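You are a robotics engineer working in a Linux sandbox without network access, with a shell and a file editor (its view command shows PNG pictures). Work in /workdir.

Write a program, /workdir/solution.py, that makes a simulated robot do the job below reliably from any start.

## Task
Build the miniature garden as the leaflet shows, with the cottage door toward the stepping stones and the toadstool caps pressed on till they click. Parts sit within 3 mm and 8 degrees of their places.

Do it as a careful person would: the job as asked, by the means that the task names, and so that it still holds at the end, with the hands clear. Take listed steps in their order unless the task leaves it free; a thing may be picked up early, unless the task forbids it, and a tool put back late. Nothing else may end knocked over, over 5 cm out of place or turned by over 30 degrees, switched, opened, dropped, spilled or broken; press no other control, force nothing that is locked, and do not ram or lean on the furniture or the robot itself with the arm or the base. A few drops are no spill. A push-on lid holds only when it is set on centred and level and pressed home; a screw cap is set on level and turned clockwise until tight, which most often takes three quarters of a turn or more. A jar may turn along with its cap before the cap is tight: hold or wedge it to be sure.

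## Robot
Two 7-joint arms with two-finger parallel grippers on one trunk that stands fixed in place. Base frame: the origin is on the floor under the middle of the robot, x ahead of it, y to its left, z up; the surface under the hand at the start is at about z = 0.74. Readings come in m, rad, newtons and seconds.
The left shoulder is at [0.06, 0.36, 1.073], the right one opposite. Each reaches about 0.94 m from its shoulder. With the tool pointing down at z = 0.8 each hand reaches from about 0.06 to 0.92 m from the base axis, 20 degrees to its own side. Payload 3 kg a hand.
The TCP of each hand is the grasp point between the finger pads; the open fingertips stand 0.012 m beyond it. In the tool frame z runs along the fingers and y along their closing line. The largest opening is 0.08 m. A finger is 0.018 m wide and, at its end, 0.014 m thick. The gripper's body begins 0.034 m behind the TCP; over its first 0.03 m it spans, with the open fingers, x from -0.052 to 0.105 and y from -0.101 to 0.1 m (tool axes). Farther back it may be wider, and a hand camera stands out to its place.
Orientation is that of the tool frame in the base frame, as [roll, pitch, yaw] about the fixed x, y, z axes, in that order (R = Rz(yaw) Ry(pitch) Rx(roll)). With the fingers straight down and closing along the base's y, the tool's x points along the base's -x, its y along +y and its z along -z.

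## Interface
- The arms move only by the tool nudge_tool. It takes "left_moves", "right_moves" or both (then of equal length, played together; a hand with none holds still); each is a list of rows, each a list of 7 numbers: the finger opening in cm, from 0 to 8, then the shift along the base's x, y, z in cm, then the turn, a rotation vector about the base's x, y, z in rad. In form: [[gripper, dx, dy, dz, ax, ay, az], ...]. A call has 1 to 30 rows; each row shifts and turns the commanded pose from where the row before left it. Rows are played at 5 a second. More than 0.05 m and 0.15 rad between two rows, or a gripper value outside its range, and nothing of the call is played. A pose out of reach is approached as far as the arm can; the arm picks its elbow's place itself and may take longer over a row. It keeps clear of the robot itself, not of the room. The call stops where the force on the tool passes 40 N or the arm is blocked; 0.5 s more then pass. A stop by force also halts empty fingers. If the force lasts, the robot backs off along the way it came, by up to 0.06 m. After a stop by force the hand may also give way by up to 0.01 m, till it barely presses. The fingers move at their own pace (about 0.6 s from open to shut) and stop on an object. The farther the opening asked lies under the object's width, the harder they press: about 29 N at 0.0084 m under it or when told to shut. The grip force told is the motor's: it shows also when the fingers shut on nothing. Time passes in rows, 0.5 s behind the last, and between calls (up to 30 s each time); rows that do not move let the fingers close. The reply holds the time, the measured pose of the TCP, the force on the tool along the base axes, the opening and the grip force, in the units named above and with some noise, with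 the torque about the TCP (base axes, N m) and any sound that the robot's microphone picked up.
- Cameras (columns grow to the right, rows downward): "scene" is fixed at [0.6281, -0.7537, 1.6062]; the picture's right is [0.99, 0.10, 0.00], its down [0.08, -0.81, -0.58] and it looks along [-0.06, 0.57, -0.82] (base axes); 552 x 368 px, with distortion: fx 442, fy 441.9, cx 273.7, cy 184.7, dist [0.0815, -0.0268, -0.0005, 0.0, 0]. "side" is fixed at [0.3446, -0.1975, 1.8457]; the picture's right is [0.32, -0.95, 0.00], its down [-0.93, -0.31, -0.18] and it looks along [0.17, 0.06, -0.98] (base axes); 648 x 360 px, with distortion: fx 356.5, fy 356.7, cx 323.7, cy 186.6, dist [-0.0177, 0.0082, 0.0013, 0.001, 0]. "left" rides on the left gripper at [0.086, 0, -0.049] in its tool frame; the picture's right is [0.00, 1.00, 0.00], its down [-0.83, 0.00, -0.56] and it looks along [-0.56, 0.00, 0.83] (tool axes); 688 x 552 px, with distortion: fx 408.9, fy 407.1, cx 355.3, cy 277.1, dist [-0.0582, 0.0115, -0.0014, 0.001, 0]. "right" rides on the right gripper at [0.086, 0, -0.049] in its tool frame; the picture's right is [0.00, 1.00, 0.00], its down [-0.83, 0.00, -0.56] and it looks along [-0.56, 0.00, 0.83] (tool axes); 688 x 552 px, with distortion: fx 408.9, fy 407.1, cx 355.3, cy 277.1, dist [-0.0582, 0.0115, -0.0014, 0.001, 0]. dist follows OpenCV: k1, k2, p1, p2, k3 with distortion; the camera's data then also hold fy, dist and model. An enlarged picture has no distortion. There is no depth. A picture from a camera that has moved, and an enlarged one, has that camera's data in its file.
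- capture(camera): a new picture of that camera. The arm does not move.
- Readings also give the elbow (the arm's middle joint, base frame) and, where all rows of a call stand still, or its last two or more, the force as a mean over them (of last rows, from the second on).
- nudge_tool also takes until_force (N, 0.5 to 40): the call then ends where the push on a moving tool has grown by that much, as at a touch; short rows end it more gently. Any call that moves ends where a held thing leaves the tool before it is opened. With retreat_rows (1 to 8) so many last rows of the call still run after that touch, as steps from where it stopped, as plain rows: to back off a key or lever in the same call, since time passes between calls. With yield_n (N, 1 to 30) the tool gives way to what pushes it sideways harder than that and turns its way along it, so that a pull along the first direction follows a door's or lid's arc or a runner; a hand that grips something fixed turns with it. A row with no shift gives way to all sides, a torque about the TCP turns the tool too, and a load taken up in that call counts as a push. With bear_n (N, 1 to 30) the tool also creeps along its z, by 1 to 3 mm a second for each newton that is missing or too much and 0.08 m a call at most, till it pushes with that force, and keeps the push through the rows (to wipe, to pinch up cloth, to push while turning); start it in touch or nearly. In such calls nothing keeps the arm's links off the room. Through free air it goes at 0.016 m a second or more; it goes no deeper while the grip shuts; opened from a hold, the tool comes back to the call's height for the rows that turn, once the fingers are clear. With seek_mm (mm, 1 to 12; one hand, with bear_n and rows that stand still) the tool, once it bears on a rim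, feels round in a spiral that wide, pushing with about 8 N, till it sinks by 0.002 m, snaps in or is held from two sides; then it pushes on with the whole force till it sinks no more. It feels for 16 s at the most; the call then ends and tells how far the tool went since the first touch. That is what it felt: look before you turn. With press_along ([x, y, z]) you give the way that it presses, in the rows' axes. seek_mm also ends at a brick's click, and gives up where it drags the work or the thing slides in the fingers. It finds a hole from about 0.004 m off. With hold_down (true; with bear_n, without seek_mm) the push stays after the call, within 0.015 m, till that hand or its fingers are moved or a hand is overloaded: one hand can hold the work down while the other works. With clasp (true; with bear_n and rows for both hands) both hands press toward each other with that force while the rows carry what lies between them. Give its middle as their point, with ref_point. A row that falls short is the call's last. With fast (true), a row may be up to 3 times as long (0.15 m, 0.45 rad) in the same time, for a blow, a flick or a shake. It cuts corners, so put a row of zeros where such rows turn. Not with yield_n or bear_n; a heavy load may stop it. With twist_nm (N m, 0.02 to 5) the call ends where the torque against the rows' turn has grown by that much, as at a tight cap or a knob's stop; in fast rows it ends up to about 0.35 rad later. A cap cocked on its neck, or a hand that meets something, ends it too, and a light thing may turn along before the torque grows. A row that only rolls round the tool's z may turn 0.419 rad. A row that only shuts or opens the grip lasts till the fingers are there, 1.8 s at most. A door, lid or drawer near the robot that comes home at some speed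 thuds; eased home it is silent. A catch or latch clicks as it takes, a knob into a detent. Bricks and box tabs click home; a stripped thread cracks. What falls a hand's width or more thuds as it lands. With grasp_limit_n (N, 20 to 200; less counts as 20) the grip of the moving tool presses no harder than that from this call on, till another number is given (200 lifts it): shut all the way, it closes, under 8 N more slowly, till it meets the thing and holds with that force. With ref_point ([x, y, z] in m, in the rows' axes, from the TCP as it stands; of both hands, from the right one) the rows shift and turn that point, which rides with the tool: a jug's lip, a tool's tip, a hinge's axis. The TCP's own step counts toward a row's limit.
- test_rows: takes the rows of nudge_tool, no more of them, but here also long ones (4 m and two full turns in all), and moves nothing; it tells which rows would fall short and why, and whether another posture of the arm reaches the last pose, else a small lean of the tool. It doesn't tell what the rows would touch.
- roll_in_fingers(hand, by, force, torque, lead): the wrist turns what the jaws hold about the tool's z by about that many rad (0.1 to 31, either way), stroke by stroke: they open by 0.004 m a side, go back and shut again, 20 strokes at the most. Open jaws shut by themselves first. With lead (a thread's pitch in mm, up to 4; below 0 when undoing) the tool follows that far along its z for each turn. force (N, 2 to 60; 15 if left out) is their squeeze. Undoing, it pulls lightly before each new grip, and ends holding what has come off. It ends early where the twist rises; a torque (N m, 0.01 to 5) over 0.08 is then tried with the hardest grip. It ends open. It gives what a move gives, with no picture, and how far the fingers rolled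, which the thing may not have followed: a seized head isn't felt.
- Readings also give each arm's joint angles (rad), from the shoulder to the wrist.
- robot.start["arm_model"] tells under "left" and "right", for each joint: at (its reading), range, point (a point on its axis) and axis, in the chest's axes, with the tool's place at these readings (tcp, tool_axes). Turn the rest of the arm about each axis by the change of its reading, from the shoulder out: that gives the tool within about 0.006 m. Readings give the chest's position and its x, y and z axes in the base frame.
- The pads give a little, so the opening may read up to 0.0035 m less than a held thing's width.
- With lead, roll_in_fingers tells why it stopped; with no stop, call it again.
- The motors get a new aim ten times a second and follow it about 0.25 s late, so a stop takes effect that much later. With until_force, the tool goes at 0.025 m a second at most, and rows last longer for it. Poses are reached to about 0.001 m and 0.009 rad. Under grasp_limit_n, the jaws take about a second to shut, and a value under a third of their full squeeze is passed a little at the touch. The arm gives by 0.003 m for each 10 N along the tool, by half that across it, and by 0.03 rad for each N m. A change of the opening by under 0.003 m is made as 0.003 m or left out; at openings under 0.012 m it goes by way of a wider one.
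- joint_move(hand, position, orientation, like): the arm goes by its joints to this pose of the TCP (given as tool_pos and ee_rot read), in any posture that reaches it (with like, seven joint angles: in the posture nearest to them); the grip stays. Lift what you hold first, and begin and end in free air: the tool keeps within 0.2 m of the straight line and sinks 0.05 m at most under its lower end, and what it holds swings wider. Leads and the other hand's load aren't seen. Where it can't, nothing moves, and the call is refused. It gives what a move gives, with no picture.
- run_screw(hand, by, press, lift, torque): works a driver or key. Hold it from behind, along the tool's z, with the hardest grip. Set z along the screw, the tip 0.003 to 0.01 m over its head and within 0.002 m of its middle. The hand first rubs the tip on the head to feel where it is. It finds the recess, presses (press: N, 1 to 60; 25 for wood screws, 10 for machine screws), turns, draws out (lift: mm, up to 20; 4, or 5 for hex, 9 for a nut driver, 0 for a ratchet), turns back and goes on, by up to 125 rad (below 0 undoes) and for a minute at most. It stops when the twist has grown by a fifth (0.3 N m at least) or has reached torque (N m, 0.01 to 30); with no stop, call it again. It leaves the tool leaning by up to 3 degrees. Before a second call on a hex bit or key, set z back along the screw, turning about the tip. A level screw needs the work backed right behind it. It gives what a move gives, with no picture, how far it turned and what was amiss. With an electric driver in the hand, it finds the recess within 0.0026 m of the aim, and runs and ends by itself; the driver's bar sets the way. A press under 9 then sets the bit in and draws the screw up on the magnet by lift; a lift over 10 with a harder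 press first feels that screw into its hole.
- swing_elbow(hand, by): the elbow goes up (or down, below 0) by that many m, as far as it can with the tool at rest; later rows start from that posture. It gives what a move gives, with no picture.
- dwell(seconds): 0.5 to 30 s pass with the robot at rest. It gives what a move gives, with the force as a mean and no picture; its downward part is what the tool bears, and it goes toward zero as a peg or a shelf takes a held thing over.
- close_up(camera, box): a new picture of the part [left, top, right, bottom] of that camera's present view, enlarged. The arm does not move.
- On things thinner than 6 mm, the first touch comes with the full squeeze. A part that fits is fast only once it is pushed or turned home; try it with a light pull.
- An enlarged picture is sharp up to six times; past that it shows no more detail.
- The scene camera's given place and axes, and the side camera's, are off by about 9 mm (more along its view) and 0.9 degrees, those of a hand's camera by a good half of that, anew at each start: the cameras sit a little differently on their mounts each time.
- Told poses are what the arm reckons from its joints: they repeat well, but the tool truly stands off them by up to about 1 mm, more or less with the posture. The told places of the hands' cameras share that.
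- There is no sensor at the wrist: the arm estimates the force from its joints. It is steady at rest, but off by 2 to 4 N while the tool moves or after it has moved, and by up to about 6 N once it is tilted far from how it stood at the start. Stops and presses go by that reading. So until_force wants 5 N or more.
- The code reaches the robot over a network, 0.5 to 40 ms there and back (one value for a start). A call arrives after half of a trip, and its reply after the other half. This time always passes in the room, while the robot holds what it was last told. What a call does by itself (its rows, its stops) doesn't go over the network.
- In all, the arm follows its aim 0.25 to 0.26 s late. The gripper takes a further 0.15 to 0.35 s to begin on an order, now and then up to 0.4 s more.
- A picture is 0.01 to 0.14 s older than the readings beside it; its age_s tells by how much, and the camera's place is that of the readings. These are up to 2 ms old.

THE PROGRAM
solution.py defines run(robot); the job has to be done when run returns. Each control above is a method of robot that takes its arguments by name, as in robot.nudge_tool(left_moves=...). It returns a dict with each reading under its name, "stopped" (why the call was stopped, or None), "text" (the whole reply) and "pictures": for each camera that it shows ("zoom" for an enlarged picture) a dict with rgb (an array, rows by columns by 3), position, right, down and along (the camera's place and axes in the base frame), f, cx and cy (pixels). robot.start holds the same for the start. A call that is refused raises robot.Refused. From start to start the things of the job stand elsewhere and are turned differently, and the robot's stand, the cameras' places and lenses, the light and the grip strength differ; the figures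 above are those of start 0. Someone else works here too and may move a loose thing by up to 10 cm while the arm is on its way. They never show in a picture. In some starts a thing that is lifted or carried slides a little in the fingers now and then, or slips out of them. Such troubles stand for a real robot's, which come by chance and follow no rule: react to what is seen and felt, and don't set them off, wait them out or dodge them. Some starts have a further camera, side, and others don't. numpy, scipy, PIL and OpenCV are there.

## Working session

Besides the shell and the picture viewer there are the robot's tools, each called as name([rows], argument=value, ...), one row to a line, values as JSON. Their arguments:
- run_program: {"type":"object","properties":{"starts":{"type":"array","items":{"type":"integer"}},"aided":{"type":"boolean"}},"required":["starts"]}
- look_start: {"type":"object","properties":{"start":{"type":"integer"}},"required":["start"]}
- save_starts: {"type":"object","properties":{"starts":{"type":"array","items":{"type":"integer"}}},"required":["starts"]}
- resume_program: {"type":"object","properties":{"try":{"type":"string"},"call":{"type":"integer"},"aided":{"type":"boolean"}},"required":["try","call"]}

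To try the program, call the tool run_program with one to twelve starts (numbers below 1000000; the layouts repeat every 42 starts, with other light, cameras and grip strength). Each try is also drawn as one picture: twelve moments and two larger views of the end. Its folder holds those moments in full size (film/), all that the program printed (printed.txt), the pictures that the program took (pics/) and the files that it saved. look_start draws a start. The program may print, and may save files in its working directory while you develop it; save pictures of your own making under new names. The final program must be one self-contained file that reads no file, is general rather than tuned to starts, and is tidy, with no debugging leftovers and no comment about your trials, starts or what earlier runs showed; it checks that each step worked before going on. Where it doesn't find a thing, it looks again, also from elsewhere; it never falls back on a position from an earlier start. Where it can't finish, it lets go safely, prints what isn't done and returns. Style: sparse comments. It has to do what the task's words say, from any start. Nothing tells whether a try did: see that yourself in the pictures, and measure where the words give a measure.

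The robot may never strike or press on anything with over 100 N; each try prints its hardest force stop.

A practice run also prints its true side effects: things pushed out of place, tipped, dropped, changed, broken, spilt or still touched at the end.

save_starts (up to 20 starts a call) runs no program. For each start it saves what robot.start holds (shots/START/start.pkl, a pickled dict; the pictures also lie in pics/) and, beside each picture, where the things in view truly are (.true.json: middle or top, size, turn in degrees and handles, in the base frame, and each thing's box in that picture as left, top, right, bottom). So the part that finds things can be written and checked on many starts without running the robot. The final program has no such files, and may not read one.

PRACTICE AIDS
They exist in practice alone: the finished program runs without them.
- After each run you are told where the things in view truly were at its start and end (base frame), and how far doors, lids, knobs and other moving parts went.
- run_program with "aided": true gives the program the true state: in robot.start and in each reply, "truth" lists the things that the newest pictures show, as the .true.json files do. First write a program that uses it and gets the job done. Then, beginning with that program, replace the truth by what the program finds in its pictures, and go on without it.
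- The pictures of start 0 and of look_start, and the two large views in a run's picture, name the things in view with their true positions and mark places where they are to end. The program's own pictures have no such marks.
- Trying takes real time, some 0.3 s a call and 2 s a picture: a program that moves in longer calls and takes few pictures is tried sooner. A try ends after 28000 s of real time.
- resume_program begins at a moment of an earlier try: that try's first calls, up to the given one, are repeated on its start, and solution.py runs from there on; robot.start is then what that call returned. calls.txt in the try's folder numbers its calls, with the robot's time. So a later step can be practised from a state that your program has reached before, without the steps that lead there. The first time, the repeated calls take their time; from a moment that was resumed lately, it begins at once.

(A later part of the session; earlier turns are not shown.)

```bash
cd /workdir; cat src/h_job.py
```

```text
# ---------------------------------------------------------------- the job

RISE = 42
# Tool places and pitches from which a hand surveys its half of the table.
OUTLOOKS = [((580, 450, 1100), 35), ((720, 430, 1080), 15), ((680, 100, 1100), 15), ((580, 130, 1100), 35)]


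class Job:
    def __init__(self, robot):
        self.arms, self.world = [Arm(robot, "right"), Arm(robot, "left")], World()
        self.inspected, self.searches, self.redone = False, 0, collections.Counter()

    def other(self, arm):
        return self.arms[arm is self.arms[0]]

    # Moving and looking

    def travel(self, arm, goal, grip=None, blind=0, alone=True):
        other = self.other(arm)
        if alone and not other.parked():
            self.travel(other, other.rest, None, blind, False)
        room = self.world.room(blind=blind, extra=[] if other.parked() else [other.cloud()])
        poses = room.route(arm, goal, max(grip or 0, arm.opening))
        if poses is None:
            raise Mishap(f"there is no free way for the {arm.side} arm")
        arm.trail = []
        stopped = arm.play(poses + [goal], grip)
        if stopped:
            raise Mishap(f"the {arm.side} arm was stopped: {stopped}", arm.tool[:3, 3])
        arm.settle()
        arm.raise_elbow()
        arm.trail = [arm.aim]

    def vantage(self, arm, target, distance, yaw, pitch, blind):
        """The tool pose nearest to the wished one from which the camera looks at the target, or None."""
        choices = sorted(itertools.product(range(-120, 121, 20), range(-45, 46, 15), (0, 40, 80, 140)),
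                         key=lambda c: abs(c[0] - yaw) + 1.5 * abs(c[1] - pitch) + c[2])
        bearing, room, tools = arm.bearing(target), self.world.room(blind=blind), []
        for a, b, farther in choices:
            T = pose(rot=hand_rot(bearing + rad(a), rad(b)))
            tools.append(shifted(T, target - carry(T @ LENS, (0, -0.15 * distance, distance + farther))))
        for first in range(0, len(tools), 20):
            free, gap, slack = room.judge(arm.chain, tools[first:first + 20], 80, arm.load())
            for k in np.nonzero((free > 20) & (gap > 20) & (slack > 0.05))[0]:
                if room.route(arm, tools[first + k], 80) is not None:
                    return tools[first + k]
        return None

    def circle(self, arm, target, wishes, blind=0):
        """Brings the camera before the target, once for each wish of distance, yaw from the arm's bearing and pitch."""
        for distance, yaw, pitch in wishes:
            tool = self.vantage(arm, target, distance, yaw, pitch, blind)
            if tool is not None:
                self.travel(arm, tool, None if arm.part else 80, blind)
                yield tool

    def watch(self, arm, target, wishes, blind=0):
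        return (arm.look() for _ in self.circle(arm, target, wishes, blind))

    def nearer_arm(self, place):
        """The arm to look at a place with: the one that is at work, unless the place lies far to the other side."""
        return min(self.arms, key=lambda arm: abs(place[1] - 360 * arm.sign) + 300 * arm.parked())

    def overlook(self, arm, shift=(0, 0, 0), yaw=0):
        views = []
        for place, pitch in OUTLOOKS:
            goal = pose(np.add(place, shift) * (1, arm.sign, 1), hand_rot(-arm.sign * rad(yaw), rad(pitch)))
            self.travel(arm, goal, None if arm.part else 80, 130)
            views.append(arm.look())
        return views

    # Finding things

    def calibrate(self, arm, views):
        """Learns how the arm's camera is mounted and where the base stands."""
        world = self.world
        rough = next((T for T in (find_base(view, world.table) for view in views[::-1]) if T is not None), world.base)
        if rough is None:
            return False
        for x, distance, yaw, pitch in ((0, 300, 50, 0), (70, 200, 0, -15), (-70, 200, 0, 30), (70, 200, -100, 30),
                                        (-70, 200, -100, 0)):
            views += self.watch(arm, carry(rough, (x, 0, LAWN)), [(distance, arm.sign * yaw, pitch)], 75)
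        seen = {view: T for view in views for T in [spot_base(view, world.table, rough)] if T is not None}
        if len(seen) < 3:
            return False
        base, mount, _ = calibrate(list(seen), list(seen.values()), rough, arm.mount)
        for view in views:
            view.T = view.told @ mount
        fits = {view: fit([view], lawn_edges(), base, base[:3, 3], 130, (1.5, 1.5, 1.5, 0.002, 0.002, 0.006)) for view in views}
        seen = {view: T for view, (T, share) in fits.items() if share > 0.5}
        if len(seen) < 5:
            return False
        base, mount, share = calibrate(list(seen), list(seen.values()), base, mount)
        note("calibrated", arm.side, len(seen), base[:3, 3], deg(yaw_of(base)), mount[:3, 3], turn_of(mount) * 1000, share)
        if share < 0.6:
            return False
        offset = np.r_[0, 0, world.table - base[2, 3]]
        if world.base is not None and norm(world.base[:3, 3] - base[:3, 3]) < 5:
            offset = world.base[:3, 3] - base[:3, 3]
        world.base, arm.mount, arm.offset = shifted(base, offset), mount, arm.offset + offset
        arm.rebias(offset)
        for view in views:
            view.told = shifted(view.told, offset)
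            view.T, view.blockers = view.told @ mount, [(fingers_shape(80, 1.0), view.told @ inv(arm.lens))]
        return True

    def survey(self):
        world, views = self.world, []
        for arm in self.arms:
            for shift, yaw in (((0, 0, 0), 0), ((-40, -60, 20), 30), ((20, 40, 20), -30)):
                own = self.overlook(arm, shift, yaw)
                world.leaflets = find_leaflets([Survey(view, world.table) for view in views + own], world.table)
                if world.leaflets and self.calibrate(arm, own):
                    break
            else:
                raise Mishap("the garden's base or its leaflet was not found")
            views += own[:len(OUTLOOKS) + 1]
        surveys = [Survey(view, world.table) for view in views]
        world.mat = find_mat(surveys, world.table)
        world.wall = Ground.XY[world.mat][:, 0].max() + 20
        world.leaflets = [fit(views, lambda eye: outline(BOARD, eye, 4), T, T[:3, 3], 210, (1.5, 1.5, 0.3, 1e-4, 1e-4, 0.006))[0]
                          for T in find_leaflets(surveys, world.table)]
        surveys = world.study(views)
        world.take_stock(surveys, self.wanted(), False)
        world.map_clutter(surveys)
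        world.surveyed = True
        note("surveyed", world.wall, [(T[:3, 3], deg(yaw_of(T))) for T in world.leaflets], len(world.parts), [len(c) for c in world.clutter], world=world)

    def wanted(self):
        """The kinds of all parts that are not in a hand."""
        kinds = [kind for kind, _, _ in STEPS]
        for arm in self.arms:
            if arm.part is not None:
                kinds.remove(arm.part.kind)
        return kinds

    def look_round(self, place, spare=()):
        """Looks afresh at what stands and lies round a place; spare: kinds to look for besides the missing ones."""
        world, arm = self.world, self.nearer_arm(place)
        views = list(self.watch(arm, np.r_[place[:2], world.table], ((300, 0, 15), (280, 60, 0), (280, -60, 0)), 70))
        self.follow_base(views)
        world.take_stock(world.study(views), [*self.wanted(), *spare], True, 1.25 if spare else 1.0)

    def follow_base(self, views):
        """Finds the base anew, in case it has been moved; returns whether the views show enough of it."""
        world = self.world
        T = next((T for T in (find_base(view, world.table) for view in views) if T is not None), None)
        return T is not None and world.refit_base(views, (2, 2, 0.2, 1e-4, 1e-4, 0.025), T[:3, 3], T)

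    def search(self, kind):
        """Looks over the whole table, from other places each time, while parts are missing; longer for this kind."""
        world = self.world
        while len(world.parts) < len(self.wanted()):
            if self.searches >= (2 if world.loose(kind) else 6):
                return
            self.searches += 1
            shift, yaw = world.rng.uniform((-40, -40, 0), (20, 40, 20)), world.rng.uniform(10, 30) * (-1) ** self.searches
            views = [view for arm in self.arms for view in self.overlook(arm, shift, yaw)]
            self.follow_base(views)
            world.take_stock(world.study(views), self.wanted(), True)
        self.searches = 0

    def find_door(self, cottage):
        """Settles which way the cottage faces, from views that show two of its walls."""
        world, place = self.world, cottage.middle()
        arm, views = self.nearer_arm(place), []
        askew = deg(wrap(yaw_of(cottage.T) + rad(45) - arm.bearing(place), rad(90)))
        for view in self.watch(arm, place, [(200, askew + a, -15) for a in (0, -90 * np.sign(askew), 90 * np.sign(askew))]):
            views.append(view)
            surveys = world.study(views)
            score, T = examine(surveys, COTTAGE, [np.eye(4)], cottage.T[:3, 3])
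            for facing in (T, T @ pose(yaw=np.pi)) if score > 1.1 else ():
                shows = door_shows(surveys[-1], facing, world.hiding(cottage))
                if shows is not None:
                    cottage.T, cottage.sure = facing if shows else facing @ pose(yaw=np.pi), True
                    return

    # Planning

    def landing(self, arm, room, tool, opening, goals, rise):
        """The cheapest of the goals for a part that has the tool at this pose in its frame, with its cost."""
        tools = np.array([goal @ tool for goal, _ in goals])
        cost = prices(room, arm.chain, tools, opening, rise) + [extra for _, extra in goals]
        cost += 0.1 * abs(arm.chain.split(tools)[2] - arm.chain.split(tools)[0])
        return cost.min(), goals[cost.argmin()][0]

    def seating(self, arm, room, step, tool, opening):
        """The cost and the pose with which a part held so can be put in its seat."""
        kind = STEPS[step][0]
        goals = [(self.world.seat(step) @ pose(yaw=yaw), 0) for yaw in kind.turns()]
        return self.landing(arm, room, tool, opening, goals, kind.entry + 10)

    def staging(self, arm, room, kind, tool, opening, attitude=np.eye(3)):
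        """The cost and the pose with which a part held so can be left on the table, turned as in the garden if that can be."""
        rest, lean = resting(kind, tool, opening, attitude)
        yaw, extra = yaw_of(self.world.base), 4 * lean / kind.tipping
        if lean > 0.55 * kind.tipping:
            yaw, extra = self.world.rng.uniform(0, 7), extra + (20 if lean < 0.9 * kind.tipping else 40)
        goals = [(pose(place, yaw=yaw + a) @ rest, extra + k / 10 + kind.keyed * abs(wrap(a + yaw_of(rest), kind.period or 1)))
                 for k, place in enumerate(self.world.clearings(kind, room)[:12:2]) for a in rad(np.arange(0, 360, 30))]
        return self.landing(arm, room, tool, opening, goals, 25) if goals else (np.inf, None)

    def righting(self, arm, room, kind, grasp, budget):
        """What it costs to bring a part held so into a pose from which it can be put in."""
        cost = self.staging(arm, room, kind, grasp.tool, grasp.release)[0]
        if min(cost, budget) < 12:
            return cost
        return min(cost, 10 + passing(room, arm.chain, self.other(arm).chain, kind, grasp.tool, grasp.release)[0])

    def choose(self, parts, onward):
        """The cheapest grasp of one of the parts, as arm, part and grasp, or None; onward prices what follows it."""
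        best, least = None, np.inf
        for part in parts:
            room = self.world.room(part)
            grasps = grasps_of(room, part)
            for arm in self.arms if grasps else ():
                tools, later = np.array([part.T @ grasp.tool for grasp in grasps]), {}
                cost = prices(room, arm.chain, tools, [g.opening for g in grasps], RISE) + [g.cost for g in grasps]
                cost += 0.1 * abs(arm.chain.split(tools)[2] - arm.chain.split(tools)[0]) + 0.3 * arm.parked() + 2 * arm.misses
                for k in np.argsort(cost):
                    grasp = grasps[k]
                    if cost[k] >= least:
                        break
                    if grasp.family not in later:
                        later[grasp.family] = onward(arm, room, grasp, least - cost[k])
                    total = cost[k] + later[grasp.family]
                    if total < least and room.route(arm, standoff(tools[k], RISE), grasp.opening) is not None:
                        best, least = (arm, part, grasp), total
        note("chosen", least, best and (best[0].side, best[1].T[:3, 3], best[2].family))
        return best

    def choose_pinch(self, part):
        """The cheapest pinch of the part that has a free way in, as arm, part and grasp, or None."""
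        room, best, least = self.world.room(part), None, np.inf
        for arm in self.arms:
            grasps = list(pinches_of(room, arm.chain, part, self.world.rng))
            if not grasps:
                continue
            tools = np.array([part.T @ grasp.tool for grasp in grasps])
            cost = 3 * tightness(*room.judge(arm.chain, tools, [g.opening for g in grasps])) + [g.cost for g in grasps]
            for k in np.argsort(cost)[:25]:
                for n, way in enumerate(ways_in(tools[k]) if cost[k] < least else ()):
                    total = cost[k] + n / 10 + way_price(room, arm.chain, part, grasps[k], way)
                    if total < least and room.route(arm, shifted(tools[k], way[-1]), grasps[k].opening) is not None:
                        best, least, grasps[k].way = (arm, part, grasps[k]), total, way
        note("pinch", least, best and (best[0].side, best[2].width, best[2].opening, best[2].cost, np.array(best[2].way[1:]).ravel()))
        return best

    # Handling

    def fetch(self, step):
        """Takes up a part for the step; returns the arm that holds it."""
        world, kind = self.world, STEPS[step][0]
        self.search(kind)
        parts = world.loose(kind)
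        if not parts:
            raise Impasse(f"no {kind.name} was found")
        parts = [p for p in parts if norm(p.middle() - world.seat(step)[:3, 3]) < 2 * kind.span + 30] or parts
        if not parts[0].sure and tilt_of(parts[0].T) < LEANING:
            self.find_door(parts[0])
        plan = self.choose([p for p in parts if p.sure],
                           lambda arm, room, grasp, _: self.seating(arm, room, step, grasp.tool, grasp.release)[0])
        if plan is None:
            for part in parts:
                self.look_closely(part)
            plan = self.choose(parts, lambda arm, room, grasp, budget: self.righting(arm, room, kind, grasp, budget))
        plan = plan or next(filter(None, map(self.choose_pinch, parts)), None)
        if plan is None:
            raise Mishap(f"the {kind.name} cannot be grasped")
        self.pick(*plan)
        return plan[0]

    def confirm(self, part, views):
        world = self.world
        if world.refit(part, views, part.kind.play(part.T, 2.5)) < (0.6 if world.was_refuted(part) < 2 else 0.45):
            world.parts.remove(part)
            world.refuted.append(part)
            raise Mishap(f"the {part.kind.name} is not where it was", part.middle())

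    def look_closely(self, part):
        arm = min(self.arms, key=lambda arm: norm(part.middle() - arm.chain.shoulder))
        self.confirm(part, [arm.look(part.around(15)) for _ in self.circle(arm, part.middle(), ((170, 0, 0), (170, 60, 0)))])

    def pick(self, arm, part, grasp):
        world, kind, tool = self.world, part.kind, part.T @ grasp.tool
        up = part.T[:3, 2] if tilt_of(part.T) < LEANING else UP
        way = grasp.way or [up * 28, standoff(tool, RISE)[:3, 3] - tool[:3, 3]]
        self.travel(arm, shifted(tool, way[-1]), grasp.opening if grasp.way else max(grasp.opening, 40))
        if grasp.way:
            arm.enter(shifted(tool, way[1]))
        planned = part.T
        self.confirm(part, [arm.look(part.around(10))])
        tool = shifted(tool, carry(part.T @ inv(planned), tool[:3, 3]) - tool[:3, 3]) if grasp.way else part.T @ grasp.tool
        room = world.room(part, leeway=1)
        tool = shifted(tool, UP * max(0, 1.5 - room.gap([tool], grasp.opening)[0]))
        if np.isinf(tightness(*room.judge(arm.chain, [tool, shifted(tool, way[0])], grasp.opening))).any():
            raise Mishap(f"the {kind.name} needs another grasp")
        arm.enter(shifted(tool, way[0]), grasp.opening)
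        arm.glide(tool, step=4, until_force=8)
        arm.set_grip(0)
        note("grip", arm.opening, grasp.width, arm.force, arm.tool[:3, 3] - tool[:3, 3])
        world.parts.remove(part)
        if arm.opening < 1.5 if grasp.way else abs(arm.opening + 1 - grasp.width) > 2.5:
            arm.set_grip(grasp.opening)
            raise Mishap(f"the {kind.name} was not gripped well", part.middle())
        arm.part, arm.grasp, arm.held, arm.attitude = part, grasp, inv(arm.tool) @ part.T, part.T[:3, :3]
        arm.held[1, 3] -= carry(arm.held, kind.weight)[1] * bool(grasp.way)
        arm.glide(*arm.trail[::-1], step=6)
        arm.trail = arm.trail[:1]

    def deliver(self, arm, step):
        """Puts the held part in its place; if it cannot get there as it is held, in the other hand or on the table."""
        if arm.grasp.way:
            return self.set_down(arm, arm.attitude)
        if not arm.find_load() or arm.part.kind is not STEPS[step][0]:
            return self.set_down(arm)
        room, hold = self.world.room(leeway=1), (inv(arm.held), arm.grasp.release)
        cost, goal = self.seating(arm, room, step, *hold)
        if arm.part.sure and np.isfinite(cost):
            return self.insert(arm, step, goal)
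        if self.staging(arm, room, arm.part.kind, *hold)[0] > 12:
            cost, goal, grasp = passing(room, arm.chain, self.other(arm).chain, arm.part.kind, *hold)
            if np.isfinite(cost):
                return self.hand_over(arm, goal, grasp)
        return self.set_down(arm)

    def hand_over(self, giver, meeting, grasp):
        taker, part, planned = self.other(giver), giver.part, giver.held
        note("hand over", meeting[:3, 3], grasp.family, (meeting @ inv(planned))[:3, 2], (meeting @ grasp.tool)[:3, 2])
        self.travel(giver, meeting @ inv(planned))
        if giver.find_load() and norm(giver.held[:3, 3] - planned[:3, 3]) > 4:
            raise Mishap(f"the {part.kind.name} has shifted in the hand")
        tool = giver.tool @ giver.held @ grasp.tool
        self.travel(taker, tool @ pose(-UP * 70), grasp.opening, alone=False)
        taker.enter(tool)
        taker.set_grip(0)
        note("taken", taker.opening, grasp.width, taker.force, taker.joints, giver.joints)
        if abs(taker.opening + 1 - grasp.width) > 2.5:
            taker.set_grip(grasp.opening)
            raise Mishap(f"the {part.kind.name} was not taken over")
        giver.set_grip(giver.grasp.release)
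        taker.part, taker.grasp, taker.held, taker.trail = part, grasp, inv(grasp.tool), []
        giver.part, giver.trail = None, []
        giver.glide(giver.aim @ pose(-UP * 70), step=6)

    def lower(self, arm, goal, entry, beyond):
        """Lets the held part down on the goal till it bears; returns how far it stays above it."""
        tool = goal @ inv(arm.held)
        arm.trail = [*arm.trail[:1], shifted(tool, UP * (entry + 10))]
        arm.glide(arm.trail[-1], shifted(tool, UP * (entry + 2.5)), step=8)
        note("hover", (arm.tool @ arm.held)[:3, 3] - goal[:3, 3], arm.force)
        arm.bear(shifted(tool, -UP * beyond), 10)
        note("down", (arm.tool @ arm.held)[:3, 3] - goal[:3, 3], arm.force, arm.heard)
        return (arm.tool @ arm.held)[2, 3] - goal[2, 3]

    def let_go(self, arm):
        arm.line(arm.tool, grip=0)
        arm.set_grip(arm.grasp.release)
        arm.part, arm.trail = None, [standoff(arm.aim, RISE), shifted(arm.aim, UP * 25)]
        arm.glide(*arm.trail[::-1], step=6)
        arm.trail = arm.trail[:1]

    def set_down(self, arm, attitude=np.eye(3)):
        """Leaves the held part on a free place of the table, and looks how it came to stand."""
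        kind = arm.part.kind
        cost, goal = self.staging(arm, self.world.room(), kind, inv(arm.held), arm.grasp.release, attitude)
        if np.isinf(cost):
            raise Mishap(f"there is no place to set the {kind.name} down")
        note("stage", cost, goal[:3, 3], deg(tilt_of(goal)))
        self.travel(arm, standoff(goal @ inv(arm.held), 25))
        self.lower(arm, goal, 24, 3)
        self.let_go(arm)
        self.look_round(carry(goal, kind.shape.middle))

    def sight(self, arm, step, planned):
        """The goal for the held part as it shows from the standoff, turned like the planned one."""
        world, (kind, _, on) = self.world, STEPS[step]
        if on is None:
            seen = world.refit_base([arm.look()], (0.8, 0.8, 0.3, 1e-4, 1e-4, 0.004), planned[:3, 3])
        else:
            support = world.built(on)
            seen = world.refit(support, [arm.look(support.around(4))], support.kind.play(np.eye(4), 0.7)) > 0.5
        if not seen and not self.inspected:
            raise Mishap(f"the {kind.name}'s seat is not where it was", world.base[:3, 3])
        if not arm.find_load():
            raise Mishap(f"the {kind.name} is not seen in the hand")
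        goal = world.seat(step)
        yaw = yaw_of(planned) - yaw_of(goal)
        return goal @ pose(yaw=yaw - wrap(yaw, kind.period) if kind.keyed else yaw)

    def insert(self, arm, step, goal):
        part, kind = arm.part, arm.part.kind
        self.travel(arm, standoff(goal @ inv(arm.held), kind.entry + 10))
        arm.heard = ""
        for aside in ((0, 0), (0, 0), (1.5, 0), (-1.5, 0), (0, 1.5), (0, -1.5)):
            goal = self.sight(arm, step, goal)
            tool = goal @ inv(arm.held)
            moved = norm(standoff(tool, kind.entry + 10)[:3, 3] - arm.aim[:3, 3]) > 25 or norm(turn_of(tool @ inv(arm.aim))) > 0.2
            if moved or np.isinf(prices(self.world.room(leeway=1.5), arm.chain, [tool], arm.grasp.release, kind.entry + 10)[0]):
                raise Mishap(f"the {kind.name} has shifted in the hand")
            if self.lower(arm, shifted(goal, (*aside, 0)), kind.entry, 5) < 3.5:
                break
            arm.glide(*arm.trail[::-1], step=6)
        else:
            arm.misses += 1
            self.set_down(arm)
            raise Mishap(f"the {kind.name} does not go in", goal[:3, 3])
        if kind is CAP:
            arm.press(tool, 26)
        part.T, part.step = goal, step
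        self.world.parts.append(part)
        self.let_go(arm)
        self.verify(part, [arm.look(part.around(6))])
        if kind is CAP and self.world.built(step) and "snap" not in arm.heard:
            self.press_home(arm, part)

    def verify(self, part, views):
        """Counts a built part as loose again if these views and closer ones show it askew, or if it turns up elsewhere."""
        world, put, place = self.world, part.T, part.middle()
        spin = 1 if part.kind.period else 0.001
        if world.refit(part, views, (0.8, 0.8, 0.5, 0.015, 0.015, 0.03 * spin)) > 0.6 and world.in_place(part):
            return
        part.T, views = put, list(self.watch(self.nearer_arm(place), place, ((170, 50, 0), (170, -50, 0))))
        world.refit_base(views, (1, 1, 0.3, 1e-4, 1e-4, 0.005), put[:3, 3])
        put, fits = part.T, []
        for lean in [(0, 0, 0), *ring(0.2, 0, 6), *ring(0.38, 0, 12)]:
            for spread in ((1.5, 1.5, 3, 0.02, 0.02, 0.03 * spin), (1, 1, 1, 0.07, 0.07, 0.15 * spin)):
                part.T = twisted(put, np.r_[0, 0, 0, lean], put[:3, 3] + UP * 4)
                fits.append((world.refit(part, views, spread) - 0.05 * any(lean), part.T))
            if max(share for share, _ in fits) > 0.6:
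                break
        share, part.T = max(fits, key=lambda result: result[0])
        if share <= 0.55:
            part.T, loose = put, len(world.loose(part.kind))
            self.look_round(place, [part.kind])
            if len(world.loose(part.kind)) > loose:
                print(f"The {part.kind.name} has left its place.")
                world.parts.remove(part)
        elif not world.in_place(part):
            print(f"The {part.kind.name} does not sit well.")
            self.redone[part.step] += 1
            if self.redone[part.step] <= 3:
                part.step = None

    def inspect(self):
        """Looks the garden over from three sides and checks each part that carries no other."""
        world = self.world
        middle = carry(world.base, UP * 40)
        views = list(self.watch(self.nearer_arm(middle), middle, ((250, 0, 0), (250, 90, 0), (250, -90, 0))))
        self.inspected = self.follow_base(views) or world.refit_base(views, (1, 1, 0.3, 1e-4, 1e-4, 0.005), middle)
        for part in world.topmost():
            self.verify(part, views)

    def press_home(self, arm, cap):
        """Presses on a cap with the shut fingers till it clicks."""
        crown = carry(cap.T, UP * CAP.shape.high[2])
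        tools = [pose(crown + UP * 12, hand_rot(yaw)) for yaw in rad(np.arange(0, 360, 15))]
        cost = prices(self.world.room(cap), arm.chain, tools, 0, 10) + [0.1 * norm(turn_of(T @ inv(arm.aim))) for T in tools]
        if np.isfinite(cost.min()):
            tool = tools[cost.argmin()]
            self.travel(arm, standoff(tool, 0), 0)
            arm.glide(shifted(tool, UP * 4))
            arm.bear(shifted(tool, -UP * 4), 10)
            arm.press(tool, 30)
            arm.glide(arm.trail[0], step=6)
        if "snap" not in arm.heard:
            print("A toadstool cap was pressed on, but no click was heard.")

    def withdraw(self):
        """Brings the hands into free air; returns the place where one has lost its part, or None."""
        lost = None
        for arm in self.arms:
            if arm.part is not None:
                arm.set_grip(0)
                if arm.opening < 1.5:
                    arm.part, lost = None, arm.tool[:3, 3]
            if arm.trail and norm(arm.aim[:3, 3] - arm.trail[0][:3, 3]) > 10:
                arm.line(*arm.trail[::-1], step=6)
            arm.trail = arm.trail[:1]
        return lost

    def recover(self, mishap):
        """Gets clear and looks afresh where something went wrong."""
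        lost = self.withdraw()
        where = mishap.where if lost is None else lost
        if where is not None and self.world.surveyed:
            self.look_round(where)
            if self.world.over_base(where, 0 if lost is None else 120):
                self.inspect()

    def assemble(self):
        """Works on the first open step until an inspection finds none."""
        attempts, mishap = collections.Counter(), None
        while max(attempts.values(), default=0) < 16:
            try:
                attempts[tuple(self.undone())] += 1
                if mishap is not None:
                    mishap, last = None, mishap
                    self.recover(last)
                if not self.world.surveyed:
                    self.survey()
                if not self.undone():
                    self.inspect()
                if not self.undone():
                    return
                step = self.undone()[0]
                note("STEP", step, STEPS[step][0].name)
                self.deliver(next((arm for arm in self.arms if arm.part), None) or self.fetch(step), step)
                self.inspected = False
            except Mishap as error:
                print(f"Trying again: {error}.")
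                note("MISHAP", error)
                mishap = error
        raise Impasse("too many attempts have failed")

    def leave(self):
        """Sets down whatever is still held, and takes the hands away."""
        self.withdraw()
        for arm in self.arms:
            with contextlib.suppress(Mishap):
                if arm.part is not None:
                    self.set_down(arm)
            if arm.part is not None:
                arm.line(shifted(arm.aim, UP * (self.world.table - arm.aim[2, 3])), step=5, until_force=8)
                with contextlib.suppress(Mishap):
                    self.let_go(arm)
        for arm in self.arms:
            with contextlib.suppress(Mishap):
                self.travel(arm, arm.rest, None, 0 if self.world.parts else 130, False)

    def undone(self):
        return [step for step in range(len(STEPS)) if not self.world.built(step)]

    def build(self):
        try:
            self.assemble()
        except Impasse as error:
            print(f"Stopped: {error}.")
        self.leave()
        names = [STEPS[step][0].name for step in self.undone()]
        print("Not done: " + ", ".join(names) if names else "The garden is built.")


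def run(robot):
    Job(robot).build()
```

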